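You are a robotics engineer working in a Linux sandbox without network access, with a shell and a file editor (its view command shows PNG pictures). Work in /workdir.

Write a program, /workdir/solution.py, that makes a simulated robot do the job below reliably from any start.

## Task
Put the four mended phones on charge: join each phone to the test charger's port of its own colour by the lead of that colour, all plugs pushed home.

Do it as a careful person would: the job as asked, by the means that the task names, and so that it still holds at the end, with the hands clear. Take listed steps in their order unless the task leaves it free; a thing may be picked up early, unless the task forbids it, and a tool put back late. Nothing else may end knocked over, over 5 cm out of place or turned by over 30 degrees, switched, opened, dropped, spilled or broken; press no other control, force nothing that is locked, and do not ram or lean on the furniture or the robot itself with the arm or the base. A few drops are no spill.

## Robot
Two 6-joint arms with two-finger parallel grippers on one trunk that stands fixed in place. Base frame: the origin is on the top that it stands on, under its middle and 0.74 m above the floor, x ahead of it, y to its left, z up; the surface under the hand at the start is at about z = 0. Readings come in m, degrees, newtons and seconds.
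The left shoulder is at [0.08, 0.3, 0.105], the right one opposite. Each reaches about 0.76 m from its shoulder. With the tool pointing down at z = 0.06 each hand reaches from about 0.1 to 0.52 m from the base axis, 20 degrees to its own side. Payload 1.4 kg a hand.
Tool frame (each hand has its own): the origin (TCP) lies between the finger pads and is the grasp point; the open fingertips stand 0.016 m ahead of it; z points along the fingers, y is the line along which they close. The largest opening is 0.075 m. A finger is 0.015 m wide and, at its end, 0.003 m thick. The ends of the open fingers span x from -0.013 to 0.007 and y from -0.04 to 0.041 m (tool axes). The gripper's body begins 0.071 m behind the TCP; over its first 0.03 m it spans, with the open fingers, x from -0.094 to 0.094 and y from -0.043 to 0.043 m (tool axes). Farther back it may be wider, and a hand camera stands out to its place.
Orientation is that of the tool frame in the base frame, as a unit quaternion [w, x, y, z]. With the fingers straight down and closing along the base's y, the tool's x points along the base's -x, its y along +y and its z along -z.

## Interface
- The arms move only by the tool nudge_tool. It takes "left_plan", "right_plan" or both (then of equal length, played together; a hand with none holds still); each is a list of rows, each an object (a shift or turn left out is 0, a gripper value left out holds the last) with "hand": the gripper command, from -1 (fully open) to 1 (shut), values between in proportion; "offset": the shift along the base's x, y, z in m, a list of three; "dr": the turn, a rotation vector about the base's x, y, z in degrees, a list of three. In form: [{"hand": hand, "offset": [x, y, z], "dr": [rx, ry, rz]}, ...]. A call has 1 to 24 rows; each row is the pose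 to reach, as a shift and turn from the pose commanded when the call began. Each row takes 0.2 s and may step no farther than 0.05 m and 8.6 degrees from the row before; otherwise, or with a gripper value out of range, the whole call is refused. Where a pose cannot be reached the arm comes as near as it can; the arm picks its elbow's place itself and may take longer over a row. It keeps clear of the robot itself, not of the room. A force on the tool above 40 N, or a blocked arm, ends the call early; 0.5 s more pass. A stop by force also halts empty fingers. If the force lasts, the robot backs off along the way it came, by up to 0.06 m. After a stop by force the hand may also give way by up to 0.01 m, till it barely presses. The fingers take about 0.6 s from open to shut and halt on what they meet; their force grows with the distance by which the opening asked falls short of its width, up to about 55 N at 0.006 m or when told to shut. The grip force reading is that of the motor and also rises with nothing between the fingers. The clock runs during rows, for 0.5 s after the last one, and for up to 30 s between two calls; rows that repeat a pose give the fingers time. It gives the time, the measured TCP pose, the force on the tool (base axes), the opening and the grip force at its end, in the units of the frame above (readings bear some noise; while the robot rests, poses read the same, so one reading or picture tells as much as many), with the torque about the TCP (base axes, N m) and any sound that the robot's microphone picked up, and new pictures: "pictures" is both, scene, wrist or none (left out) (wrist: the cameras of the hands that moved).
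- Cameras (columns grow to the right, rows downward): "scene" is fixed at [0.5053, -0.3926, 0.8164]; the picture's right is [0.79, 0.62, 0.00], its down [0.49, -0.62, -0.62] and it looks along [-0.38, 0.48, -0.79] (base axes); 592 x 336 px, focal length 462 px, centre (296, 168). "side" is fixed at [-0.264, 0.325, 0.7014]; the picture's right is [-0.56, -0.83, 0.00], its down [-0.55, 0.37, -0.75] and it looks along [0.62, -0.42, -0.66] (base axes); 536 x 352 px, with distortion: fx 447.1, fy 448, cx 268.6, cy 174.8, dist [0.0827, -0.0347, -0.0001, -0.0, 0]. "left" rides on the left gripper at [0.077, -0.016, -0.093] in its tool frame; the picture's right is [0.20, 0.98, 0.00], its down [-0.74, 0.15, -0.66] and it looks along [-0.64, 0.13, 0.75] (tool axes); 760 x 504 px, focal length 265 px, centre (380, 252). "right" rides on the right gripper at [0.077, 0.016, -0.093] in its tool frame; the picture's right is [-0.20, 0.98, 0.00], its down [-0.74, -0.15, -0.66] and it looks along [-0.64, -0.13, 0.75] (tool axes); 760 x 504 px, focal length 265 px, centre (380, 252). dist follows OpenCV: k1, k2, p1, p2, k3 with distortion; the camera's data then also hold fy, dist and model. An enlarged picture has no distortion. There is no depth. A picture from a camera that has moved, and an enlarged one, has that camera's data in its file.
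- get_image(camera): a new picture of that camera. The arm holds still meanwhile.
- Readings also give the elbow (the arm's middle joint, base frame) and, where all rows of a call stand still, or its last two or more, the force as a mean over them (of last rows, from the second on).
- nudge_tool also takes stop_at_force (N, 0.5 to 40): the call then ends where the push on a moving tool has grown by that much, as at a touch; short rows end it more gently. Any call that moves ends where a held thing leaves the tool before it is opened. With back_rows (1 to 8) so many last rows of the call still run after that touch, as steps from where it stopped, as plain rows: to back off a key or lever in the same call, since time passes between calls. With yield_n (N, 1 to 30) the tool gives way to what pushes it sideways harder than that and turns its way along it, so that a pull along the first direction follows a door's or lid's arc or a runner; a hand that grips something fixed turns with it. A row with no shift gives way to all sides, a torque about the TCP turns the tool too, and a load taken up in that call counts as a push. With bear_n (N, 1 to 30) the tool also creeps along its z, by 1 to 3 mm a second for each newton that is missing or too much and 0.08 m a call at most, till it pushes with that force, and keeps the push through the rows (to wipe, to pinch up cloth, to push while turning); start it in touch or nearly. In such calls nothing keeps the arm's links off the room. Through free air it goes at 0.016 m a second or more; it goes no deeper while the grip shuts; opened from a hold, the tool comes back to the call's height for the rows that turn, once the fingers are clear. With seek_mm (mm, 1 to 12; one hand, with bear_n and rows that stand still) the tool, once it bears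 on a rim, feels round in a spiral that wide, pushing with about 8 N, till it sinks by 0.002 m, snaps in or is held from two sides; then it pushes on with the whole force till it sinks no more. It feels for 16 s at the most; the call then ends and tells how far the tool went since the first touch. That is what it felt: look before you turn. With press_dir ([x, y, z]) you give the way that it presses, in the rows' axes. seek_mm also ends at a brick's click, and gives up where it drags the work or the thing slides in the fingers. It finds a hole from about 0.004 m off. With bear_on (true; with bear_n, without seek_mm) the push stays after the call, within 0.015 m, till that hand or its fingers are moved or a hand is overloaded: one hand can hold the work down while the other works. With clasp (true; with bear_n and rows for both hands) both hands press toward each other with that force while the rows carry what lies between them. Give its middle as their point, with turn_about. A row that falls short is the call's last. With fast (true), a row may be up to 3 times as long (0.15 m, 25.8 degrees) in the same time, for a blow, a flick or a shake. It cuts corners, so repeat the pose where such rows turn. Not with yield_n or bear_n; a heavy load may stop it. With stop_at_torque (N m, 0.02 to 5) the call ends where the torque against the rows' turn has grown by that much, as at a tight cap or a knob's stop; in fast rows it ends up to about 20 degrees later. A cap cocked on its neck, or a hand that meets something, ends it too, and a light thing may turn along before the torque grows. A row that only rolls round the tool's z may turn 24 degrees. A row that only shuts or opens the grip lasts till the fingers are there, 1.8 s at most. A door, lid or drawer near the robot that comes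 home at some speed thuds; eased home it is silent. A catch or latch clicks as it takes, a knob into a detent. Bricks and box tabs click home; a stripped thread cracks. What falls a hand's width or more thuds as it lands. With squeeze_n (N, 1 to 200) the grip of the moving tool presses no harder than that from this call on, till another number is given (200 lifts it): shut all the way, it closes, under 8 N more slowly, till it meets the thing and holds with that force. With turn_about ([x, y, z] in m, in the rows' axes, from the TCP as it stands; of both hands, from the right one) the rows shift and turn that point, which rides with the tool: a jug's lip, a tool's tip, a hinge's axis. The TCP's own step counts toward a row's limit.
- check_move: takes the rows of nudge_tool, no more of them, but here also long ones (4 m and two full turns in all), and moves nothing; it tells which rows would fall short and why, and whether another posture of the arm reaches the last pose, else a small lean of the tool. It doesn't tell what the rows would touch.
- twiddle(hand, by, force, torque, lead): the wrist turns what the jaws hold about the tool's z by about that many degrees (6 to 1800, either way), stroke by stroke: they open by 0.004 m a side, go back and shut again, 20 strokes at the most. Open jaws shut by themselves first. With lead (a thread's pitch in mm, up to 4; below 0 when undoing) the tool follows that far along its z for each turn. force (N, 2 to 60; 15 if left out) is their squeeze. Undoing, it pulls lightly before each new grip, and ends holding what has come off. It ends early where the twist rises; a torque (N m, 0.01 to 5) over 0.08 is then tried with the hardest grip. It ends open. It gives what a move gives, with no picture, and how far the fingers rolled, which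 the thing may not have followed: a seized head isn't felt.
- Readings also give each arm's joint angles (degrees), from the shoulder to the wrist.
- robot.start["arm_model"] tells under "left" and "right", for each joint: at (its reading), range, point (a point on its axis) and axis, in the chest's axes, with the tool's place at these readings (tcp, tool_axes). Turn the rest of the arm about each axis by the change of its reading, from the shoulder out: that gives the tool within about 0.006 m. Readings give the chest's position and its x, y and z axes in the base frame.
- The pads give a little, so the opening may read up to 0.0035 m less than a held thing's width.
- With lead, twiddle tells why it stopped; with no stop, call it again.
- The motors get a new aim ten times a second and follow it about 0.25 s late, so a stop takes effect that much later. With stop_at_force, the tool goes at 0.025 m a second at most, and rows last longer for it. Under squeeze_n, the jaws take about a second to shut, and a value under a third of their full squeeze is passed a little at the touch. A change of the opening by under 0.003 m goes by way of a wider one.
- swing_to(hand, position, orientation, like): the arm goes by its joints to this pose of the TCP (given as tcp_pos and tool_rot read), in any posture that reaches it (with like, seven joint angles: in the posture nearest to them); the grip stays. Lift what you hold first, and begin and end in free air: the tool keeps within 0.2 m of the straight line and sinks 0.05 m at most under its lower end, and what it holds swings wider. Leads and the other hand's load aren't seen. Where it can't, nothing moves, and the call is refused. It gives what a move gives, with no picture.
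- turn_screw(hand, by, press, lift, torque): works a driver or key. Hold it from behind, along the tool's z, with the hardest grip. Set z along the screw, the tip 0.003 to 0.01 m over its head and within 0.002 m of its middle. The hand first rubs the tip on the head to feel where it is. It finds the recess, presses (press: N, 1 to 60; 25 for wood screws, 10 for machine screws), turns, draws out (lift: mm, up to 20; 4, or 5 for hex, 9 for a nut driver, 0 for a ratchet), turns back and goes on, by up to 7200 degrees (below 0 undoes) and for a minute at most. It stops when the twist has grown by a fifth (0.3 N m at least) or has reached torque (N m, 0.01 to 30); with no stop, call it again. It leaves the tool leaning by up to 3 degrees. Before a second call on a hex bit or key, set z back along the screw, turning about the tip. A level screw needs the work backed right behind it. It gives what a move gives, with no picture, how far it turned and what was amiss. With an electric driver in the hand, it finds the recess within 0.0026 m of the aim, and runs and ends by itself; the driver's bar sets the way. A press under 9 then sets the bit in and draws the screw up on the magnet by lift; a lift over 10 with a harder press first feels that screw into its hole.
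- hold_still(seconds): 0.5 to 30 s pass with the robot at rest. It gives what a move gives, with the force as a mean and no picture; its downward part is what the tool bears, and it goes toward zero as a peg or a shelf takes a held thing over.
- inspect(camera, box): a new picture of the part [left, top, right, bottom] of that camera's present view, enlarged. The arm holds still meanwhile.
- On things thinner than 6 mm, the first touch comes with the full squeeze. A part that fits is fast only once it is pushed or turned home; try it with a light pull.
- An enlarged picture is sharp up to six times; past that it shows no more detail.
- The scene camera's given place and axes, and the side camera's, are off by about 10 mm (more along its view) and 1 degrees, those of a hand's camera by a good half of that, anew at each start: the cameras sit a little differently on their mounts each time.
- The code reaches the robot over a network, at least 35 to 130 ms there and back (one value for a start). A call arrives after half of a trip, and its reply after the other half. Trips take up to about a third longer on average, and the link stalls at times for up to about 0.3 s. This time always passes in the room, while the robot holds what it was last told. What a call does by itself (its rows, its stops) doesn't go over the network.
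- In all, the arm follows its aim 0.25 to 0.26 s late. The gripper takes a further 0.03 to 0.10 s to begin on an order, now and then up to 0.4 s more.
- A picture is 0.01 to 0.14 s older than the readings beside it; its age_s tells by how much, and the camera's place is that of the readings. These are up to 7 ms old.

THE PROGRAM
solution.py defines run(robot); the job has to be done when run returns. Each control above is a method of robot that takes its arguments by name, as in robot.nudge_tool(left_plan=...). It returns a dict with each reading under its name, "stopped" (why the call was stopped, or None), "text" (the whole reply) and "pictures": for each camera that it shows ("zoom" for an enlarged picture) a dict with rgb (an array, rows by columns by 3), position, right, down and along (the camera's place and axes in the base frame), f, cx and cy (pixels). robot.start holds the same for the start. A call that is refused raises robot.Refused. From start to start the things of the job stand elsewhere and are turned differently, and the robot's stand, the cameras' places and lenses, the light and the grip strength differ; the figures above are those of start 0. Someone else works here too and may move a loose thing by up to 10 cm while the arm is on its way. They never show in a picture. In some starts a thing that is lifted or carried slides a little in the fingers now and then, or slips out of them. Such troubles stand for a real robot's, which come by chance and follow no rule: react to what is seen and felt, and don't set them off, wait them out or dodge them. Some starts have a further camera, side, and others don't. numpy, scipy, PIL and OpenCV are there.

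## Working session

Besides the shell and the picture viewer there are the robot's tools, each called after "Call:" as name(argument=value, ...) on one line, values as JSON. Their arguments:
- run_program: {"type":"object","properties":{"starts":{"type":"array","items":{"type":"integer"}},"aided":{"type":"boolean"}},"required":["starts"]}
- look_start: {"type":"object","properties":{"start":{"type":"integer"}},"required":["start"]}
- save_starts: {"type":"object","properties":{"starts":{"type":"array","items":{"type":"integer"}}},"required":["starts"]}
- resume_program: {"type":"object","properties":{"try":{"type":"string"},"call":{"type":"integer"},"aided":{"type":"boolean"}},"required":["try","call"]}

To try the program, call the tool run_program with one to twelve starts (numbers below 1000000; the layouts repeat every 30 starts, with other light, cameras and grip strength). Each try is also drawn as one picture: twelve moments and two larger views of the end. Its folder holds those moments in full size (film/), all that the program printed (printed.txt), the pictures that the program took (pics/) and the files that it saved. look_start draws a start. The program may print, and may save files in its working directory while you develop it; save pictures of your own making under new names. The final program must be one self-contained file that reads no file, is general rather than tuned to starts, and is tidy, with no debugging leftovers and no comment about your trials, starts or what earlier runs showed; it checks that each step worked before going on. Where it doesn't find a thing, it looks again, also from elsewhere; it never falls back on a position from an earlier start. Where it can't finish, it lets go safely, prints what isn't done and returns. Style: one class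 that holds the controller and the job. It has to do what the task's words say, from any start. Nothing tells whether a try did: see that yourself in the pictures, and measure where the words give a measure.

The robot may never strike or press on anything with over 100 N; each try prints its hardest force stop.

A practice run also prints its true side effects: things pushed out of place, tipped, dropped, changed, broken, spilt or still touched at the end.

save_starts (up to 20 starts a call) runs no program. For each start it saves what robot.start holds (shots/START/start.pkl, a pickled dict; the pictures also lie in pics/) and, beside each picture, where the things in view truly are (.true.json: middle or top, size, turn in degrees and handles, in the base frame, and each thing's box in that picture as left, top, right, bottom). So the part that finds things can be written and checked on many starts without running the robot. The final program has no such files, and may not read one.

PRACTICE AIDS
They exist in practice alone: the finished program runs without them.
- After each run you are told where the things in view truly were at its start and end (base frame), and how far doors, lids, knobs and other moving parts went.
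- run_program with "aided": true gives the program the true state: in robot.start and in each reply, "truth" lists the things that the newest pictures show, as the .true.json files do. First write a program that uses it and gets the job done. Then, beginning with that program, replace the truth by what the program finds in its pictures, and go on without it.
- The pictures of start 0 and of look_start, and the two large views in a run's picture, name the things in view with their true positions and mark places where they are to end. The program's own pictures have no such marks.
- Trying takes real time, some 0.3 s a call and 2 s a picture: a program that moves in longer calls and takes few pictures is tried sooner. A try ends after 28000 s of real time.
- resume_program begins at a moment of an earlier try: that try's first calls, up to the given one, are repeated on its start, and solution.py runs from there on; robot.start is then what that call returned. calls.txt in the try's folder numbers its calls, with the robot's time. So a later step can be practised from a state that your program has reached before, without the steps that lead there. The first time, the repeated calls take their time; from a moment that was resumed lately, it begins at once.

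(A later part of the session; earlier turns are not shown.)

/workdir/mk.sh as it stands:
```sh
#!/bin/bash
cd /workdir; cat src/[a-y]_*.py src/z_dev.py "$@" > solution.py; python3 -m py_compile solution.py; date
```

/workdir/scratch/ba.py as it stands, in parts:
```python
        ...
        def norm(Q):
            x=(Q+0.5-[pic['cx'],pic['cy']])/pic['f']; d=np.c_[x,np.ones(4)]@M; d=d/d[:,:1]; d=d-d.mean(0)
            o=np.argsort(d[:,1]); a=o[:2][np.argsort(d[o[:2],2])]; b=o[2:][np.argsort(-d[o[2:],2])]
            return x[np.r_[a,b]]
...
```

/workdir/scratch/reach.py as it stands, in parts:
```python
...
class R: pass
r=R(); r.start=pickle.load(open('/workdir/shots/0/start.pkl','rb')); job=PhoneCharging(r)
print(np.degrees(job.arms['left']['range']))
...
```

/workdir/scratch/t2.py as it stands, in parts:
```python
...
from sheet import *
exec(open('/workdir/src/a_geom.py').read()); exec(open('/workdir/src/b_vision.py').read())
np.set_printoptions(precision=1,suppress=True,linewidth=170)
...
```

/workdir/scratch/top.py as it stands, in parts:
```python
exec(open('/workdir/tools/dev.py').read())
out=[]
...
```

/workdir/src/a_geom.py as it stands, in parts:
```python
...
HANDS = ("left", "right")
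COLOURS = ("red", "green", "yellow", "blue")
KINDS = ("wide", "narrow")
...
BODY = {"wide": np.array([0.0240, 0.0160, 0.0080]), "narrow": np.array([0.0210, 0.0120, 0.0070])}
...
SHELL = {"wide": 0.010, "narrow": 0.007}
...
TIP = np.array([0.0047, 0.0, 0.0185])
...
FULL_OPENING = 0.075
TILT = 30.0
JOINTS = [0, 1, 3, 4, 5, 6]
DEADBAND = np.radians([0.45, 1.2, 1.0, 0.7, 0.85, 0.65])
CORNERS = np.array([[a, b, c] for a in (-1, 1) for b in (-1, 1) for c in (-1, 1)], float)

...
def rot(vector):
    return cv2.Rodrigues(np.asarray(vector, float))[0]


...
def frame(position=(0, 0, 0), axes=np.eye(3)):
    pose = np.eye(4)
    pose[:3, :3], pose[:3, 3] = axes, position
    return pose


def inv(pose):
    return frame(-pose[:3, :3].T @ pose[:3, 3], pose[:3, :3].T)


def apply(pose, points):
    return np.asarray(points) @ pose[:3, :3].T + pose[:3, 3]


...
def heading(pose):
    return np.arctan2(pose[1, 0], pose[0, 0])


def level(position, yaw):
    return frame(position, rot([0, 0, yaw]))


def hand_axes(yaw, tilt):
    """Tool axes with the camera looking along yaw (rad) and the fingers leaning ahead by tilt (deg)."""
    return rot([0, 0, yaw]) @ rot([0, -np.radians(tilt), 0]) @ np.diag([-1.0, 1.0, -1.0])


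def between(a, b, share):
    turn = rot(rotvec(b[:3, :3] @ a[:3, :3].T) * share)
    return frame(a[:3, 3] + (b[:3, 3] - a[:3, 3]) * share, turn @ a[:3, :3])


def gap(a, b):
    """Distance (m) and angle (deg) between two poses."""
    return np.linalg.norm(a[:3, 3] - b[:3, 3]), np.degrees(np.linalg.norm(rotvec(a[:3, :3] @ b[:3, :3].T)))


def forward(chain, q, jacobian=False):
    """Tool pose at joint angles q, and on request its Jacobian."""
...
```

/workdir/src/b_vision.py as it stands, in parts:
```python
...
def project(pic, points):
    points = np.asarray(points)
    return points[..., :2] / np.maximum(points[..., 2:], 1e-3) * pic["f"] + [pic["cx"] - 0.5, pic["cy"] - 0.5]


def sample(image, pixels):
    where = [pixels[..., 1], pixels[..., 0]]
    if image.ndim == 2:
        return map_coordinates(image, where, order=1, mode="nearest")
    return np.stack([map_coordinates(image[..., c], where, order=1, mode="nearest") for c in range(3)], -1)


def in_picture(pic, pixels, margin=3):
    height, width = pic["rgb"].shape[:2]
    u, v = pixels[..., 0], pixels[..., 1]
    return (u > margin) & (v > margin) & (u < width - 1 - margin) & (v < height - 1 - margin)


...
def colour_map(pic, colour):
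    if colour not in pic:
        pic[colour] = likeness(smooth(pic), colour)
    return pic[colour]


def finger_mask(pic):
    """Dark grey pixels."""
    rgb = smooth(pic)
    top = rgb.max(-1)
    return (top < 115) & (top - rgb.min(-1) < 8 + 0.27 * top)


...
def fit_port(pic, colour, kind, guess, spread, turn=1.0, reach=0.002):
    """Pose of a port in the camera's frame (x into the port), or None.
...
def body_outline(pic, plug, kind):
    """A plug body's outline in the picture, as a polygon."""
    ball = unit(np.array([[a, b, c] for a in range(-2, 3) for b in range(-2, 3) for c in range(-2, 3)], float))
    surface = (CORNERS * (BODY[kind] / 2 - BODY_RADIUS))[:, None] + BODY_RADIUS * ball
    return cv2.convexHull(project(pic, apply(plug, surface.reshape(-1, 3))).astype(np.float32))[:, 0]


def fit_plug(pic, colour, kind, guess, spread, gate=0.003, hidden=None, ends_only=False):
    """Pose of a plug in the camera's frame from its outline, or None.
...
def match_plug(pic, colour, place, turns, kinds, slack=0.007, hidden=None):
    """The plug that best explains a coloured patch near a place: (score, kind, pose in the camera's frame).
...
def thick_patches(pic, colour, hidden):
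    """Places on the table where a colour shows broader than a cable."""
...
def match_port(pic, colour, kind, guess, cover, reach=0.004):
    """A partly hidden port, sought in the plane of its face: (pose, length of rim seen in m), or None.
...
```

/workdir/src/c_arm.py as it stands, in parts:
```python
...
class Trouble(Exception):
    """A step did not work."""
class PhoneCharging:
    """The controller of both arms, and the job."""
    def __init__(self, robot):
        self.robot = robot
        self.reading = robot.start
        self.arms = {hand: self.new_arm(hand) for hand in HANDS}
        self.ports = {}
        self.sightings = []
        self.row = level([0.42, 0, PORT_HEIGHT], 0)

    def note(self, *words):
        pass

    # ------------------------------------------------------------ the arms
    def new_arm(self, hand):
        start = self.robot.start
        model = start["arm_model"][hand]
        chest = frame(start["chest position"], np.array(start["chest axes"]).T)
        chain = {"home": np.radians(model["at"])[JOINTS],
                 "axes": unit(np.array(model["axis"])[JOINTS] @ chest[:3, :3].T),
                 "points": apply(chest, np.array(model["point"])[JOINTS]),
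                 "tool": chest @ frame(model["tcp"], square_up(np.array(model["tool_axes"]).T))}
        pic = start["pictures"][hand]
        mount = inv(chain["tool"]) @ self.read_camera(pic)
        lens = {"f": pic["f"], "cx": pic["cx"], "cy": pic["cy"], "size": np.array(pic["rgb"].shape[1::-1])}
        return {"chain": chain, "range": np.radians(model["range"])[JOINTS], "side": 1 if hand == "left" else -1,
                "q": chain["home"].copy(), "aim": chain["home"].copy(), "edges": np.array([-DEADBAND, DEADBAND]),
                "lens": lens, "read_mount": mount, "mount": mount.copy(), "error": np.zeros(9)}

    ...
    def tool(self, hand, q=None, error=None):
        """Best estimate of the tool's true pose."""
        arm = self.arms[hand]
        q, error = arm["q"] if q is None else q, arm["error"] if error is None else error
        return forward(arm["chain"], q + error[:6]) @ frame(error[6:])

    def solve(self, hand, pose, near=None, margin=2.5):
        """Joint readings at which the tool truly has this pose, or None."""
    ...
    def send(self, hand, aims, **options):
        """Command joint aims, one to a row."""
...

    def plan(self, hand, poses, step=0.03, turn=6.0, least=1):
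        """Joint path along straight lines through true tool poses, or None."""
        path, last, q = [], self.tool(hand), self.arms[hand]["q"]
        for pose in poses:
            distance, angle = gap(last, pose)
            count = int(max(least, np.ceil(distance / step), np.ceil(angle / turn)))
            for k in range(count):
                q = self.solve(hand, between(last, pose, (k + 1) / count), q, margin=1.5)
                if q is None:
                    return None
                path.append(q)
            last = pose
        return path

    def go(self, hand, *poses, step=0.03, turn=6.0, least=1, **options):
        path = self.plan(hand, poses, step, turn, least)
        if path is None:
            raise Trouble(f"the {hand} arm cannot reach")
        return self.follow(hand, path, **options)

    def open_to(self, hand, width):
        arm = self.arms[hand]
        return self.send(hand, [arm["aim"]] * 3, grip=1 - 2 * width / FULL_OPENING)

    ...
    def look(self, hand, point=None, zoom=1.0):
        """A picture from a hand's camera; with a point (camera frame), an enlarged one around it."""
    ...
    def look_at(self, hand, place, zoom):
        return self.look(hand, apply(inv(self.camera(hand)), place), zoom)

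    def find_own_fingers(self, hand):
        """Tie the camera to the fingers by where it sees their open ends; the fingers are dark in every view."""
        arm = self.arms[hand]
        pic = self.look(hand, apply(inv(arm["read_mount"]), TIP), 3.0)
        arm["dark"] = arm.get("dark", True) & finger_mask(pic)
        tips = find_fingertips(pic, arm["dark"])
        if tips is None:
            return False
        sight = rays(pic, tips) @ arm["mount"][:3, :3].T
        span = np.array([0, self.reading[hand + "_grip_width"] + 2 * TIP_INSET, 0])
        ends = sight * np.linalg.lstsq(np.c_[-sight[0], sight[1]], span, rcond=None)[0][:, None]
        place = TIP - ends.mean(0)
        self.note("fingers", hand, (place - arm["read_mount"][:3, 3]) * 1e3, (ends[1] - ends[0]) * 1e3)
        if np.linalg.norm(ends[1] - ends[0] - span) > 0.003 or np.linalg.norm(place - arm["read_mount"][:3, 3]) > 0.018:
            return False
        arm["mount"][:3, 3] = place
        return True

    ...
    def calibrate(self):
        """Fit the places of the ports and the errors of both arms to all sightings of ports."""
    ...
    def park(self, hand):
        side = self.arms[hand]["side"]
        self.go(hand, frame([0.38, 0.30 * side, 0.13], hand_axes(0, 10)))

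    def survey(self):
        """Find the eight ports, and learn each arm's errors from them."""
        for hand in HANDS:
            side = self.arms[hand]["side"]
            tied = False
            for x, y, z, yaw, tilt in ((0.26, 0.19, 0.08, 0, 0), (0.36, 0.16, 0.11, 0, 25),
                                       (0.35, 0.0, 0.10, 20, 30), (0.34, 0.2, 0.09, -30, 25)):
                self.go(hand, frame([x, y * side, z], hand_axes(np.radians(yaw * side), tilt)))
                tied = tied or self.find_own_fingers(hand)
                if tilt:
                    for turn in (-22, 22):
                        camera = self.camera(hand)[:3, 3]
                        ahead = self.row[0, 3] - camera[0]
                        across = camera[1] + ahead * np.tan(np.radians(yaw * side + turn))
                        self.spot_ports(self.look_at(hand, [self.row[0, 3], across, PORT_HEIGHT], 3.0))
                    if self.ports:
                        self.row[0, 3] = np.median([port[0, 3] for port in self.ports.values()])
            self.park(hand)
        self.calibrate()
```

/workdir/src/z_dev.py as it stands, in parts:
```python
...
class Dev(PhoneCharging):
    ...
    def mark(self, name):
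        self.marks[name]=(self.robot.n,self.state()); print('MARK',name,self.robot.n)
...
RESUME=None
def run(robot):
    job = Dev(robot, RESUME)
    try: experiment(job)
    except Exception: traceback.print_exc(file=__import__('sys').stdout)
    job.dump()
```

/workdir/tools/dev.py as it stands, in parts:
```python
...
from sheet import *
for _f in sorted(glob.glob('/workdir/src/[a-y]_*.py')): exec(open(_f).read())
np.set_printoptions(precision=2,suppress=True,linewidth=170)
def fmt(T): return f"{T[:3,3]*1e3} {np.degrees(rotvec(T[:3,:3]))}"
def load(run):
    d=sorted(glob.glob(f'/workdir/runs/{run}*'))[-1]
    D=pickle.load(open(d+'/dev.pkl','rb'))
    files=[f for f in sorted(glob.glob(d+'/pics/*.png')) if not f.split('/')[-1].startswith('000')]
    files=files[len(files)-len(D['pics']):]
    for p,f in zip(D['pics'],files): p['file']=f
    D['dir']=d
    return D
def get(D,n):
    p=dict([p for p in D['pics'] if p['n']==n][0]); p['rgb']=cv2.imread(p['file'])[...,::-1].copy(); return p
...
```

View /workdir/scratch/a.png

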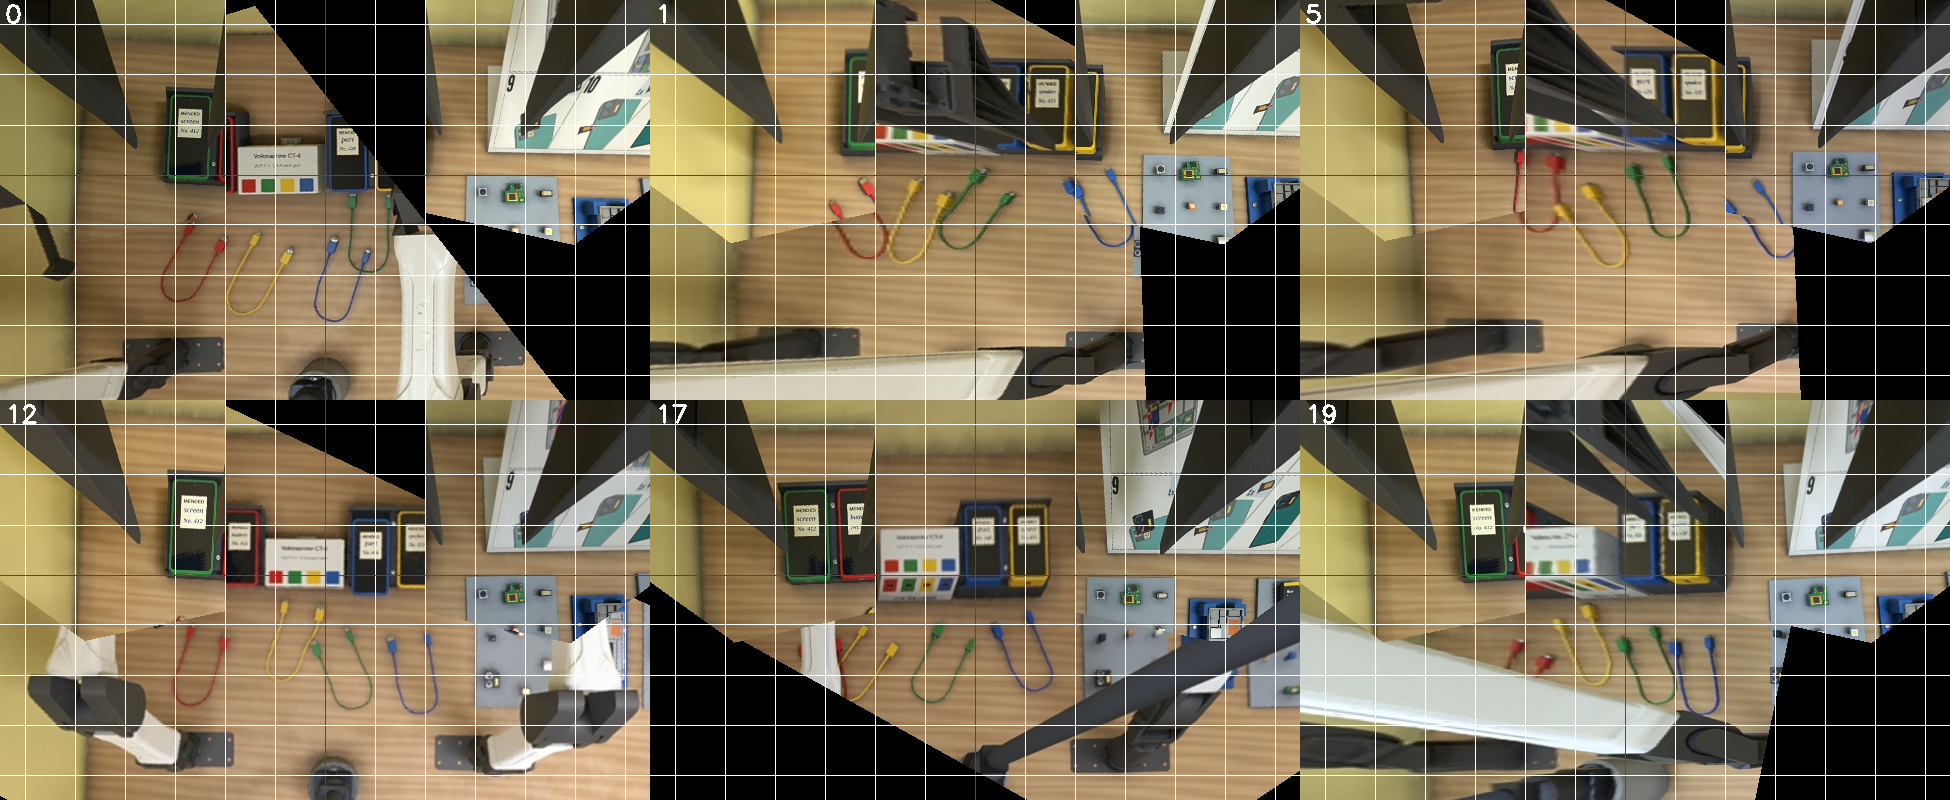

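```bash
cd /workdir && python3 - <<'EOF'
s=open('src/a_geom.py').read()
s=s.replace("TILT = 30.0","TILT = 25.0\nGRIP_DEPTH = 0.005  # from the rear of a plug's body to TIP\nCARRY_HEIGHT = 0.062")
s=s.replace("CORNERS =","STIFFNESS = np.array([80.0, 80.0, 80.0, 10.0, 10.0, 10.0])  # N m / rad\nCORNERS =",1)
s=s.replace('''def between(a, b, share):''','''def pitch(pose):
    return -np.arcsin(pose[2, 0])


def unrolled(pose):
    return frame(pose[:3, 3], rot([0, 0, heading(pose)]) @ rot([0, pitch(pose), 0]))


def raised(pose, height):
    """The pose, lifted to at least this height."""
    return frame([0, 0, max(0.0, height - pose[2, 3])]) @ pose


def grip_pose(kind, tilt=TILT):
    """The tool in the frame of a plug that it grips."""
    axes = hand_axes(0, tilt)
    return frame(np.array([GRIP_DEPTH - BODY[kind][0] / 2, 0, -BODY[kind][2] / 2]) - axes @ TIP, axes)


def nose_of(kind):
    """The end of a plug's metal tip, in the plug's frame."""
    return frame([BODY[kind][0] / 2 + SHELL[kind], 0, 0])


def between(a, b, share):''')
open('src/a_geom.py','w').write(s)
s=open('src/c_arm.py').read()
s=s.replace('''        self.sightings = []
''','''        self.sightings = []
        self.plugs = {}
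        self.done = set()
        self.failures = {}
        self.held = None
''')
s=s.replace('''        self.go(hand, frame([0.38, 0.30 * side, 0.13], hand_axes(0, 10)))''','''        self.travel(hand, frame([0.37, 0.30 * side, 0.13], hand_axes(0, 10)))
        self.arms[hand]["parked"] = True''')
s=s.replace('''"lens": lens,''','''"parked": True, "lens": lens,''')
s=s.replace('''    def open_to(self, hand, width):''','''    def travel(self, hand, pose, **options):
        """Take a hand to a pose by way of a height that clears the bench; the other hand makes room first."""
        other = HANDS[hand == "left"]
        if not self.arms[other]["parked"]:
            self.park(other)
        self.arms[hand]["parked"] = False
        height = CARRY_HEIGHT + 0.02
        return self.go(hand, raised(self.tool(hand), height), raised(pose, height), pose, **options)

    def open_to(self, hand, width):''')
s=s.replace('''            count = int(max(least, np.ceil(distance / step), np.ceil(angle / turn)))
''','''            count = int(max(least, np.ceil(distance / step - 1e-6), np.ceil(angle / turn - 1e-3)))
''')
s=s.replace('''    def plan(self, hand, poses, step=0.03, turn=6.0, least=1):
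        """Joint path along straight lines through true tool poses, or None."""
        path, last, q = [], self.tool(hand), self.arms[hand]["q"]
''','''    def plan(self, hand, poses, step=0.03, turn=6.0, least=1):
        """Joint path along straight lines through true tool poses, or None."""
        path, last, q = [], self.tool(hand), self.arms[hand]["q"]
''')
s=s.replace('''                self.go(hand, frame([x, y * side, z], hand_axes(np.radians(yaw * side), tilt)))
''','''                self.travel(hand, frame([x, y * side, z], hand_axes(np.radians(yaw * side), tilt)))
''')
s=s.replace('''            self.park(hand)
        self.calibrate()''','''        self.calibrate()''')
open('src/c_arm.py','w').write(s)
EOF
cat >> src/b_vision.py <<'EOF'


def crowding(pic, colour, kind, plug):
    """Share of a plug, and of the room that the fingers need beside it, that other cables take up."""
    length, width, height = BODY[kind]
    x, y, z = np.meshgrid(np.arange(-length / 2, length / 2 - 0.003, 0.001),
                          np.arange(-width / 2 - 0.009, width / 2 + 0.0095, 0.001), [0.002 - height / 2, height / 2])
    pixels = project(pic, apply(plug, np.stack([x, y, z], -1).reshape(-1, 3)))
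    pixels = pixels[in_picture(pic, pixels)]
    margin = 1.5 + 0.0008 * pic["f"] / plug[2, 3]
    outline = body_outline(pic, plug, kind)
    beside = np.array([cv2.pointPolygonTest(outline, tuple(pixel), True) < -margin for pixel in pixels], bool)
    beside &= np.linalg.norm(pixels - project(pic, apply(plug, [-length / 2 - 0.005, 0, 0])), axis=1) > 4 * margin
    taken = beside & (sample(colour_map(pic, colour), pixels) > 0.55)
    for other in set(COLOURS) - {colour}:
        taken |= sample(colour_map(pic, other), pixels) > 0.55
    return taken.sum() / x.size
EOF
cat > src/d_job.py <<'EOF'

    # ------------------------------------------------------------ finding the plugs

    def middle(self):
        """Pose of the middle of the row of ports."""
        return frame(np.mean([port[:3, 3] for port in self.ports.values()], 0), self.row[:3, :3])

    def fixtures(self, pic):
        """Mask of the charger, the phones and the plugs that sit in them."""
        mask = np.zeros(pic["rgb"].shape[:2], np.uint8)
        for name, port in self.ports.items():
            boxes = [([0.075, 0, 0.002], [0.080, 0.042, 0.014]) if name[1] == "narrow"
                     else ([0.04, 0, 0.003], [0.044, 0.022, 0.020])]
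            if name in self.done:
                boxes.append(([-0.014, 0, 0], [0.018, 0.013, 0.007]))
            for centre, half in boxes:
                corners = apply(inv(pic["pose"]) @ port, centre + CORNERS * half)
                if (corners[:, 2] > 0.01).all():
                    cv2.fillConvexPoly(mask, cv2.convexHull(project(pic, corners).astype(np.int32)), 1)
        return mask > 0

    def spot_plugs(self, pic):
        """Note the loose plugs that a picture shows."""
        camera, hidden = inv(pic["pose"]), self.fixtures(pic)
        turns = [camera[:3, :3] @ rot([0, 0, yaw]) for yaw in np.radians(np.arange(0, 360, 9))]
        found = {}
        for colour in COLOURS:
            kinds = [kind for kind in KINDS if (colour, kind) not in self.done]
            matches = [match_plug(pic, colour, apply(camera, place), turns, kinds, hidden=hidden)
                       for place in (thick_patches(pic, colour, hidden) if kinds else [])]
            taken = []
            for score, kind, pose in sorted(matches, key=lambda match: -match[0]):
                if score > 0.62 and (colour, kind) not in found and all(gap(pose, p)[0] > 0.018 for p in taken):
                    taken.append(pose)
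                    found[colour, kind] = {"pose": pic["pose"] @ pose, "score": score,
                                           "crowding": crowding(pic, colour, kind, pose)}
        for name, plug in found.items():
            self.note("   sees", name, round(plug["score"], 2), round(plug["crowding"], 2), fmt(plug["pose"]))
            known = self.plugs.get(name)
            if not known or not known["fresh"] or known["score"] < plug["score"]:
                self.plugs[name] = dict(plug, fresh=True)
        return found

    def overlook(self, hand, x, y):
        """Look down on the table round a place."""
        side = self.arms[hand]["side"]
        for tilt, height in ((0, 0.10), (0, 0.085), (10, 0.10), (20, 0.10)):
            pose = frame([np.clip(x, 0.21, self.row[0, 3] - 0.04), side * np.clip(side * y, 0.0, 0.30), height],
                         hand_axes(0, tilt))
            if self.can_reach(hand, pose):
                self.travel(hand, pose, grip=-1)
                return self.spot_plugs(self.look(hand))
        return {}

    def can_reach(self, hand, *poses):
        arm = self.arms[hand]
        return all(self.solve(hand, pose, self.seed(hand, pose), margin=4.0) is not None for pose in poses)

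    def seed(self, hand, pose):
        """Rough joint angles for a pose, to start the search from."""
        arm = self.arms[hand]
        offset = pose[:3, 3] - arm["chain"]["points"][0]
        bearing = np.arctan2(offset[1], offset[0])
        yaw = np.arctan2(-pose[0, 1], pose[1, 1])
        return np.array([bearing, 0.3, 1.7, 0.9, np.pi / 2, bearing - yaw])

    def search(self, name):
        """Look for a plug where it should be, then all over the table."""
        middle = self.middle()[1, 3]
        places = [(x, middle + y) for y in (0.16, 0.0, -0.17, 0.28, -0.26) for x in (0.34, 0.23)]
        if name in self.plugs:
            x, y = self.plugs[name]["pose"][:2, 3]
            places.sort(key=lambda place: np.hypot(place[0] - x, place[1] - y))
            places.insert(0, (x, y))
        for x, y in places:
            active = [hand for hand in HANDS if not self.arms[hand]["parked"] and self.arms[hand]["side"] * y > -0.08]
            if name in self.overlook(active[0] if active else HANDS[int(y < 0)], x, y):
                return self.plugs[name]["pose"]
        raise Trouble(f"the {name[1]} {name[0]} plug is nowhere to be seen")

    # ------------------------------------------------------------ handling a plug

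    def measure_plug(self, hand, name, plug, zoom, slack):
        """A close look at a plug that lies near this pose: its pose, and how crowded it is."""
        colour, kind = name
        pic = self.look_at(hand, plug[:3, 3], zoom)
        guess = inv(pic["pose"]) @ plug
        turns = [guess[:3, :3] @ rot([0, 0, yaw]) for yaw in np.radians(np.arange(-24, 25, 4))]
        score, seen, pose = match_plug(pic, colour, guess[:3, 3], turns, KINDS, slack)
        fit = fit_plug(pic, colour, kind, pose, np.array([0.005, 0.005, 0.005, 6, 6, 8]), hidden=finger_mask(pic))
        self.note("  close", seen, round(score, 2), fit and (round(fit["share"], 2), fmt(pic["pose"] @ fit["pose"]),
                  round(crowding(pic, colour, kind, fit["pose"]), 2)))
        if score < 0.6 or not fit or fit["share"] < 0.35:
            raise Trouble("the plug is not where it was")
        return pic["pose"] @ fit["pose"], crowding(pic, colour, kind, fit["pose"])

    def pick(self, hand, name, plug):
        """Grip a plug across its body and lift it."""
        arm, kind = self.arms[hand], name[1]
        width, grip = BODY[kind][1], grip_pose(kind)
        opening = 1 - 2 * (width + 0.013) / FULL_OPENING
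        self.travel(hand, frame([0, 0, 0.03]) @ plug @ grip, grip=opening)
        plug = unrolled(self.measure_plug(hand, name, plug, 3.5, 0.018)[0])
        for _ in range(3):
            self.go(hand, frame([0, 0, 0.012]) @ plug @ grip, frame([0, 0, -0.0015]) @ plug @ grip,
                    step=0.004, learn=False)
            plug = unrolled(self.measure_plug(hand, name, plug, 4.5, 0.008)[0])
            off = apply(inv(plug) @ self.tool(hand), TIP) - apply(grip, TIP)
            self.note("  down", off * 1e3, fmt(inv(plug @ grip) @ self.tool(hand)))
            if abs(off[0]) < 0.003 and abs(off[1]) < 0.0035 and off[2] < 0.0025:
                break
        else:
            raise Trouble("the fingers do not get round the plug")
        held = inv(self.tool(hand)) @ plug
        held = frame(held[:3, 3] * [1, 0, 1], rot([0, np.arctan2(held[0, 2], held[0, 0]), 0]))
        self.held = {"hand": hand, "name": name, "pose": held}
        for other in self.plugs.values():
            other["fresh"] = False
        self.send(hand, [arm["aim"]] * 3, grip=1)
        self.check_grip()
        self.go(hand, frame([-0.004, 0, 0.02]) @ self.tool(hand), step=0.008, learn=False)

    def check_grip(self):
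        width = self.reading[self.held["hand"] + "_grip_width"]
        self.note("  width", width)
        if not -0.0032 < width - BODY[self.held["name"][1]][1] < 0.0008:
            raise Trouble("the plug is not in the fingers as it should be")

    def nose(self):
        """Pose of the tip of the held plug."""
        return self.tool(self.held["hand"]) @ self.held["pose"] @ nose_of(self.held["name"][1])

    def tool_for(self, pose, offset=(0, 0, 0)):
        """The tool's pose that puts the held plug's tip at an offset from a pose."""
        return pose @ frame(offset) @ inv(self.held["pose"] @ nose_of(self.held["name"][1]))

    def track_held(self, pic):
        """Measure where the plug sits in the fingers; gives its pose in the camera's frame."""
        mount = self.arms[pic["hand"]]["mount"]
        guess = inv(mount) @ self.held["pose"]
        fit = fit_plug(pic, *self.held["name"], guess, np.array([0.002, 0.0001, 0.002, 0.1, 5, 0.1]), ends_only=True)
        self.note("  held", fit and (round(fit["share"], 2), fmt(inv(guess) @ fit["pose"])))
        if not fit:
            raise Trouble("the plug has slipped in the fingers")
        self.held["pose"] = mount @ fit["pose"]
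        return fit["pose"]

    def carry(self, pose):
        """Take the held plug over the other leads; pose is the tool's."""
        hand, height = self.held["hand"], CARRY_HEIGHT + 0.014
        self.go(hand, raised(self.tool(hand), height), raised(pose, height), pose, step=0.018, turn=4.0)
        self.check_grip()

    def let_go(self):
        """Open the fingers a little and draw them up."""
        hand, (_, kind) = self.held["hand"], self.held["name"]
        self.held = None
        self.open_to(hand, BODY[kind][1] + 0.010)
        self.go(hand, frame([-0.006, 0, 0.022]) @ self.tool(hand), step=0.008, learn=False)

    def put_down(self, place):
        """Lay the held plug on the table at a pose."""
        name = self.held["name"]
        pose = place @ inv(self.held["pose"])
        self.carry(frame([0, 0, 0.015]) @ pose)
        self.go(self.held["hand"], pose, step=0.005, learn=False)
        self.let_go()
        self.plugs[name]["pose"] = place

    # ------------------------------------------------------------ plugging in

    def view_port(self):
        """With the plug beside its port, measure both; gives the port's pose."""
        hand, name = self.held["hand"], self.held["name"]
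        arm, port = self.arms[hand], self.ports[name]
        aside = arm["side"] * (BODY[name[1]][1] / 2 + 0.020)
        for offset in ([-0.032, aside, 0.010], [-0.030, aside * 1.3, 0.022], [-0.030, -aside * 1.4, 0.020]):
            if not self.can_reach(hand, self.tool_for(port, offset)):
                continue
            self.carry(self.tool_for(port, offset))
            pic = self.look_at(hand, (apply(self.tool(hand), self.held["pose"][:3, 3]) + port[:3, 3]) / 2, 4.5)
            plug = self.track_held(pic)
            found = match_port(pic, *name, inv(pic["pose"]) @ port, body_outline(pic, plug, name[1]), 0.009)
            fit = found and fit_port(pic, *name, found[0], 0.006, reach=0.001)
            self.note("  port", found and round(found[1] * 1e3), fit and (round(fit["share"], 2), fmt(inv(port) @ pic["pose"] @ fit["pose"])))
            if fit and fit["share"] > 0.65:
                return frame((pic["pose"] @ fit["pose"])[:3, 3], port[:3, :3])
        raise Trouble("the port cannot be seen")

    def sight(self, port):
        """Correct a port's place by what shows of it just ahead of the held plug."""
        hand, name = self.held["hand"], self.held["name"]
        pic = self.look_at(hand, apply(self.nose(), [-0.008, 0, 0]), 6)
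        plug = inv(self.arms[hand]["mount"]) @ self.held["pose"]
        found = match_port(pic, *name, inv(pic["pose"]) @ port, body_outline(pic, plug, name[1]))
        if found:
            port = pic["pose"] @ found[0]
        self.note("  sight", found and round(found[1] * 1e3), fmt(inv(port) @ self.nose()))
        return port, bool(found)

    def line_up(self, port):
        """Bring the plug's tip just in front of its port; gives the port's corrected pose."""
        hand = self.held["hand"]
        height = max(0.0, (inv(port) @ self.nose())[2, 3] - 0.002)
        self.go(hand, self.tool_for(port, [-0.018, 0, height]), self.tool_for(port, [-0.013, 0, 0]),
                self.tool_for(port, [-0.0055, 0, 0]), step=0.003)
        for attempt in range(7):
            port, seen = self.sight(port)
            x, y, z = (inv(port) @ self.nose())[:3, 3]
            if seen and x > -0.005 and np.hypot(y, z - 0.0003) < 0.0007 + 0.0001 * attempt:
                break
            way = [] if x < -0.003 else [self.tool_for(port, [-0.007, 0, 0])]
            self.go(hand, *way, self.tool_for(port, [max(min(x + 0.002, -0.002), -0.004), 0, 0.0003]),
                    step=0.0015, least=3)
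        return port

    def press(self, port, across, depth, forces):
        """Lead the tip to a depth and then bear on it with rising force; the aims allow for the joints' give."""
        hand = self.held["hand"]
        arm = self.arms[hand]
        path = self.plan(hand, [self.tool_for(port, [depth, *across])], step=0.0012)
        if path is None:
            raise Trouble(f"the {hand} arm cannot reach")
        pose, jac = forward(arm["chain"], path[-1], True)
        lever = pose[:3, :3] @ (self.held["pose"] @ nose_of(self.held["name"][1]))[:3, 3]
        give = jac.T @ np.r_[port[:3, 0], np.cross(lever, port[:3, 0])] / STIFFNESS
        way = np.clip(np.linalg.solve(jac, np.r_[port[:3, 0], 0, 0, 0]) / 0.2, -1, 1)
        lead = arm["edges"].mean(0) + way * (arm["edges"][1] - arm["edges"][0]) / 2
        aims = [q + lead + give * forces[0] for q in path] + [path[-1] + lead + give * force for force in forces[1:]]
        reply = self.send(hand, aims + [aims[-1]])
        self.note("  press", forces[-1], fmt(inv(port) @ self.nose()), [l for l in reply["text"].split("\n") if "heard" in l])
        return "snap" in reply["text"]

    def push_home(self, port):
        """Push the lined-up plug in. Tells whether it went home."""
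        hand, shell = self.held["hand"], SHELL[self.held["name"][1]]
        arm = self.arms[hand]
        across = (inv(port) @ self.nose())[1:3, 3] / 2
        depth, force, home = 0.0, 0.0, False
        for goal in (9, 14, 19, 24):
            home = self.press(port, across, min(depth + 0.002, shell), np.linspace(force, goal, 6 if not force else 4))
            depth, force = (inv(port) @ self.nose())[0, 3], goal
            if home or (goal > 9 and depth < 0.003):
                break
        rest = self.solve(hand, frame(-0.00012 * force * port[:3, 0]) @ self.tool(hand)) + arm["edges"].mean(0)
        self.send(hand, [arm["aim"] + (rest - arm["aim"]) * share for share in (0.3, 0.6, 0.85, 1)])
        self.note("  rest", fmt(inv(port) @ self.nose()))
        return home

    def insert(self):
        """Put the held plug into its port and let go of it."""
        hand, name = self.held["hand"], self.held["name"]
        port = self.view_port()
        for _ in range(3):
            port = self.line_up(port)
            if self.push_home(port):
                self.done.add(name)
                self.plugs.pop(name)
                self.let_go()
                return
            self.sight(port)
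            self.go(hand, frame(-0.012 * port[:3, 0]) @ self.tool(hand), step=0.002, learn=False)
            self.check_grip()
        raise Trouble("the plug does not go in")

    def plug_in(self, name):
        """Fetch a plug with a hand that reaches its port, by way of the middle of the table if need be."""
        kind, grip = name[1], grip_pose(name[1])
        seat = self.ports[name] @ inv(nose_of(kind)) @ grip
        for _ in range(3):
            plug = self.search(name)
            takers = [hand for hand in HANDS if self.can_reach(hand, plug @ grip, raised(plug @ grip, 0.08))]
            pluggers = [hand for hand in HANDS if self.can_reach(hand, frame([0.025, 0, 0]) @ seat)]
            both = sorted(set(takers) & set(pluggers), key=lambda h: -self.arms[h]["side"] * (plug + seat)[1, 3])
            self.note("PLUG", name, takers, pluggers)
            if both:
                self.pick(both[0], name, plug)
                return self.insert()
            if not takers or not pluggers:
                break
            self.pick(takers[0], name, plug)
            self.put_down(level([0.31, 0.05 * self.arms[takers[0]]["side"], BODY[kind][2] / 2], 0))
        raise Trouble("the plug is out of reach")
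EOF
python3 - <<'EOF'
s=open('/workdir/src/z_dev.py').read()
s=s.replace("job = Dev(robot, RESUME)","job = Dev(robot, RESUME); job.note=job.note")
open('/workdir/src/z_dev.py','w').write(s)
EOF
cat > scratch/e5.py <<'EOF'
def experiment(job):
    job.survey(); job.mark('survey')
    for h,x,y in (('right',0.23,-0.12),('right',0.33,-0.08),('left',0.33,0.14),('left',0.23,0.2)): job.overlook(h,x,y)
    for name in [('yellow','narrow'),('blue','narrow'),('red','narrow'),('green','narrow'),('red','wide'),('blue','wide'),('green','wide'),('yellow','wide')]:
        job.mark(' '.join(name))
        job.plug_in(name)
        job.robot.get_image(camera='scene')
    for h in HANDS: job.park(h)
EOF
./mk.sh scratch/e5.py && python3 - <<'EOF'
exec(open('/workdir/tools/dev.py').read().replace("for _f in sorted(glob.glob('/workdir/src/[a-y]_*.py')): exec(open(_f).read())","exec(''.join(open(_f).read() for _f in sorted(glob.glob('/workdir/src/[a-y]_*.py'))))"))
class R: pass
r=R(); r.start=pickle.load(open('/workdir/shots/0/start.pkl','rb')); job=PhoneCharging(r)
for h in HANDS:
  for x,y,yaw in ((0.25,0.2,0),(0.35,-0.1,30),(0.3,0.0,-40),(0.4,0.3,60)):
    T=level([x,y*job.arms[h]['side'],0.004],np.radians(yaw))@grip_pose('wide'); q=job.solve(h,T,job.seed(h,T)); print(h,np.degrees(job.seed(h,T)),q is not None and np.degrees(q))
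EOF
sed -i "s|^for _f in sorted.*|exec(''.join(open(_f).read() for _f in sorted(glob.glob('/workdir/src/[a-y]_*.py'))))|" tools/dev.py
```

```text
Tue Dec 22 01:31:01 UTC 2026
left [-29.12  17.19  97.4   51.57  90.   -29.12] [ 33.83 -22.78 147.76  33.85 103.61  31.28]
left [-55.27  17.19  97.4   51.57  90.   -85.27] [ 58.8   55.98  45.63  77.83 115.    88.68]
left [-51.65  17.19  97.4   51.57  90.   -11.65] [ 52.67  14.14 114.35  27.05  95.32  11.52]
left [ -1.56  17.19  97.4   51.57  90.   -61.56] [  6.32  12.53 115.05  41.82 112.77  64.19]
right [29.12 17.19 97.4  51.57 90.   29.12] [ 33.84 -22.79 147.77  33.86 103.61  31.29]
right [54.56 17.19 97.4  51.57 90.   24.56] [ 56.14  38.03  78.69  40.56 100.73  23.98]
right [52.9  17.19 97.4  51.57 90.   92.9 ] [ 57.4   29.57  90.94  62.93 114.78  98.16]
right [ -1.56  17.19  97.4   51.57  90.   -61.56] [ -6.34  12.52 115.06  41.82  67.23 -64.19]
```

```bash
cd /workdir && python3 - <<'EOF'
s=open('src/d_job.py').read()
s=s.replace("return np.array([bearing, 0.3, 1.7, 0.9, np.pi / 2, bearing - yaw])","return np.array([-arm[\"side\"] * bearing, 0.3, 1.7, 0.9, np.pi / 2, arm[\"side\"] * (yaw - bearing)])")
open('src/d_job.py','w').write(s)
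EOF
./mk.sh scratch/e5.py
```

```text
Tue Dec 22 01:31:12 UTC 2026
```

Call:
run_program(starts=[0], aided=true)

```text
start 0: the program crashed; ended at 31 s after 24 calls; force stops 0; side effects: none; picture: runs/013_start0/film.png
truly, at the start (base frame, m): green lead middle [0.271, -0.092, 0.002]; wide green plug middle [0.36, -0.061, 0.004], turned -93.0 degrees; narrow green plug middle [0.356, -0.133, 0.004], turned -93.0 degrees; red lead middle [0.219, 0.275, 0.002]; wide red plug middle [0.277, 0.201, 0.004], turned -119.0 degrees; narrow red plug middle [0.312, 0.264, 0.004], turned -119.0 degrees; blue lead middle [0.177, -0.024, 0.003]; wide blue plug middle [0.271, -0.019, 0.004], turned -110.0 degrees; narrow blue plug middle [0.248, -0.085, 0.004], turned -109.0 degrees; yellow lead middle [0.194, 0.145, 0.002]; wide yellow plug middle [0.252, 0.071, 0.004], turned -120.0 degrees; narrow yellow plug middle [0.287, 0.134, 0.004], turned -120.0 degrees; green phone middle [0.459, 0.275, 0.031], turned -90.0 degrees; large camera middle [0.365, -0.309, 0.016], turned -86.0 degrees; logic board middle [0.365, -0.365, 0.015], turned -86.0 degrees; red phone middle [0.459, 0.187, 0.031], turned -90.0 degrees
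truly, at the end (base frame, m): green lead middle [0.271, -0.092, 0.002]; wide green plug middle [0.36, -0.061, 0.004], turned -93.0 degrees; narrow green plug middle [0.356, -0.133, 0.004], turned -93.0 degrees; red lead middle [0.219, 0.275, 0.002]; wide red plug middle [0.277, 0.201, 0.004], turned -119.0 degrees; narrow red plug middle [0.312, 0.264, 0.004], turned -119.0 degrees; blue lead middle [0.177, -0.024, 0.003]; wide blue plug middle [0.271, -0.019, 0.004], turned -110.0 degrees; narrow blue plug middle [0.248, -0.085, 0.004], turned -109.0 degrees; yellow lead middle [0.194, 0.145, 0.002]; wide yellow plug middle [0.252, 0.071, 0.004], turned -120.0 degrees; narrow yellow plug middle [0.287, 0.134, 0.004], turned -120.0 degrees; green phone middle [0.459, 0.275, 0.031], turned -90.0 degrees; large camera middle [0.365, -0.309, 0.016], turned -86.0 degrees; yellow phone middle [0.459, -0.155, 0.031], turned -90.0 degrees; small camera middle [0.289, -0.309, 0.016], turned -90.0 degrees
t())
  File "solution.py", line 1122, in run
    job.dump()
    ~~~~~~~~^^
  File "solution.py", line 1115, in dump
    pickle.dump(dict(pics=self.pics, state=self.state(), marks=self.marks), open('dev.pkl', 'wb'))
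                                           ~~~~~~~~~~^^
  File "solution.py", line 1111, in state
    return copy.deepcopy(st)
           ~~~~~~~~~~~~~^^^^
    y = copier(x, memo)
    y[deepcopy(key, memo)] = deepcopy(value, memo)
                             ~~~~~~~~^^^^^^^^^^^^^
    y = copier(x, memo)
    return type(x)(x.__func__, deepcopy(x.__self__, memo))
                               ~~~~~~~~^^^^^^^^^^^^^^^^^^
    y = _reconstruct(x, memo, *rv)
    state = deepcopy(state, memo)
    y = copier(x, memo)
    y[deepcopy(key, memo)] = deepcopy(value, memo)
                             ~~~~~~~~^^^^^^^^^^^^^
    y = _reconstruct(x, memo, *rv)
    if hasattr(y, '__setstate__'):
       ~~~~~~~^^^^^^^^^^^^^^^^^^^
  File "solution.py", line 1086, in __getattr__
    f=getattr(self._r,name)
              ^^^^^^^
  File "solution.py", line 1086, in __getattr__
    f=getattr(self._r,name)
              ^^^^^^^
  File "solution.py", line 1086, in __getattr__
    f=getattr(self._r,name)
              ^^^^^^^
  [Previous line repeated 981 more times]
RecursionError: maximum recursion depth exceeded
```

```bash
cd /workdir && sed -i 's/; job.note=job.note//' src/z_dev.py && ./mk.sh scratch/e5.py && python3 -m pyflakes solution.py 2>/dev/null | head
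```

```text
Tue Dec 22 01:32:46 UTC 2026
```

Call:
run_program(starts=[0], aided=true)

```text
start 0: the program ran to its end; ended at 118 s after 67 calls; force stops 0; side effects: ch lead yellow c is still touched; picture: runs/014_start0/film.png
truly, at the start (base frame, m): green lead middle [0.271, -0.092, 0.002]; wide green plug middle [0.36, -0.061, 0.004], turned -93.0 degrees; narrow green plug middle [0.356, -0.133, 0.004], turned -93.0 degrees; red lead middle [0.219, 0.275, 0.002]; wide red plug middle [0.277, 0.201, 0.004], turned -119.0 degrees; narrow red plug middle [0.312, 0.264, 0.004], turned -119.0 degrees; blue lead middle [0.177, -0.024, 0.003]; wide blue plug middle [0.271, -0.019, 0.004], turned -110.0 degrees; narrow blue plug middle [0.248, -0.085, 0.004], turned -109.0 degrees; yellow lead middle [0.194, 0.145, 0.002]; wide yellow plug middle [0.252, 0.071, 0.004], turned -120.0 degrees; narrow yellow plug middle [0.287, 0.134, 0.004], turned -120.0 degrees; green phone middle [0.459, 0.275, 0.031], turned -90.0 degrees; large camera middle [0.365, -0.309, 0.016], turned -86.0 degrees; logic board middle [0.365, -0.365, 0.015], turned -86.0 degrees; red phone middle [0.459, 0.187, 0.031], turned -90.0 degrees
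truly, at the end (base frame, m): green lead middle [0.271, -0.092, 0.002]; wide green plug middle [0.36, -0.061, 0.004], turned -93.0 degrees; narrow green plug middle [0.356, -0.133, 0.004], turned -93.0 degrees; red lead middle [0.219, 0.275, 0.002]; wide red plug middle [0.277, 0.201, 0.004], turned -119.0 degrees; narrow red plug middle [0.312, 0.264, 0.004], turned -119.0 degrees; blue lead middle [0.178, -0.026, 0.003]; wide blue plug middle [0.273, -0.023, 0.004], turned -108.0 degrees; narrow blue plug middle [0.248, -0.085, 0.004], turned -107.0 degrees; yellow lead middle [0.262, -0.095, 0.032]; wide yellow plug middle [0.285, 0.016, 0.005], turned 139.0 degrees; narrow yellow plug middle [0.369, -0.158, 0.025], turned -89.0 degrees; yellow phone middle [0.459, -0.155, 0.031], turned -90.0 degrees; blue phone middle [0.459, -0.067, 0.031], turned -90.0 degrees; green phone middle [0.459, 0.275, 0.031], turned -90.0 degrees; large camera middle [0.365, -0.309, 0.016], turned -86.0 degrees
1]', np.float64(0.0))
[90|52]   down [-0.96 -0.56  1.67] [ 0.46 -0.63 -1.99] [-0.24 -0.92 -0.14]
[92|53]   width 0.0112
[98|55]   width 0.0112
[98|56]   held (np.float64(0.13), '[0.6  0.02 1.16] [ -0.01 -10.49   0.  ]')
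[98|56]   port 31 (np.float64(1.0), '[ 9.78 -3.02 -6.77] [ 0.25  0.1  -0.15]')
[105|59]   sight 18 [-9.46 -1.94 -6.  ] [-0.31  0.81  0.06]
[108|61]   sight 21 [-5.11 -0.58 -1.07] [-0.32  0.15  0.07]
[110|63]   sight 22 [-3.44 -0.16  0.41] [-0.12  0.09  0.19]
[113|64]   press 9.0 [ 2.05 -0.25 -0.49] [ 0.33 -0.05 -0.15] []
[114|65]   press 14.0 [ 3.46  0.52 -0.5 ] [ 0.42 -0.18 -0.14] []
[116|66]   press 19.0 [ 4.79  1.1  -0.56] [ 0.49 -0.32 -0.14] []
[118|67] SEND stopped in row 7 (right hand): the arm was blocked; the commanded pose is now the measured one clock: 118.3
left_tcp_pos: [0.3628, 0.3062, 0.1341]
left_tool_rot: [0.089, 0.017, 0.996, 0.004]
left_ft_force: [-0.8, 1.2, 0.4]
left_ft_torque: [-0.01, -0.03, 0.02]
left_grip_width: 0.0747
left_grip_force: 0.1
left_joint angles: [-0.7, 6.9, 0.0, 94.4, 68.6, 90.1, -2.7]
left_elbow: [0.1141, 0.3057, 0.3646]
right_tcp_pos: [0.3651, -0.1662, 0.0388]
right_tool_rot: [0.112, 0.003, 0.994, -0.017]
right_ft_force: [-0.4, -1.2, -1.0]
right_ft_torque: [-0.06, 0.01, 0.05]
right_grip_width: 0.0112
right_grip_force: 54.4
right_joint angles: [24.2, 14.7, 0.0, 106.9, 47.6, 97.1, 23.8]
right_elbow: [0.1405, -0.2627, 0.3604]
right joints allow a turn about the tool's z of: [90.0, -150.0]
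chest position: [-0.0, -0.0, 0.1049]
chest axes: [[1.0, 0.0, 0.0], [0.0, 1.0, 0.0], [0.0, 0.0, 1.0]]
stops so far: 1
stopped in row 7 (right hand): the arm was blocked; the commanded pose is now the measured one
Traceback (most recent call last):
  File "solution.py", line 1120, in run
    try: experiment(job)
         ~~~~~~~~~~^^^^^
  File "solution.py", line 1128, in experiment
    job.plug_in(name)
    ~~~~~~~~~~~^^^^^^
  File "solution.py", line 1073, in plug_in
    return self.insert()
           ~~~~~~~~~~~^^
  File "solution.py", line 1051, in insert
    if self.push_home(port):
       ~~~~~~~~~~~~~~^^^^^^
  File "solution.py", line 1036, in push_home
    home = self.press(port, across, min(depth + 0.002, shell), np.linspace(force, goal, 6 if not force else 4))
  File "solution.py", line 1025, in press
    reply = self.send(hand, aims + [aims[-1]])
  File "solution.py", line 625, in send
    raise Trouble(f"the {hand} arm did not get through its move")
<run_path>.Trouble: the right arm did not get through its move
```

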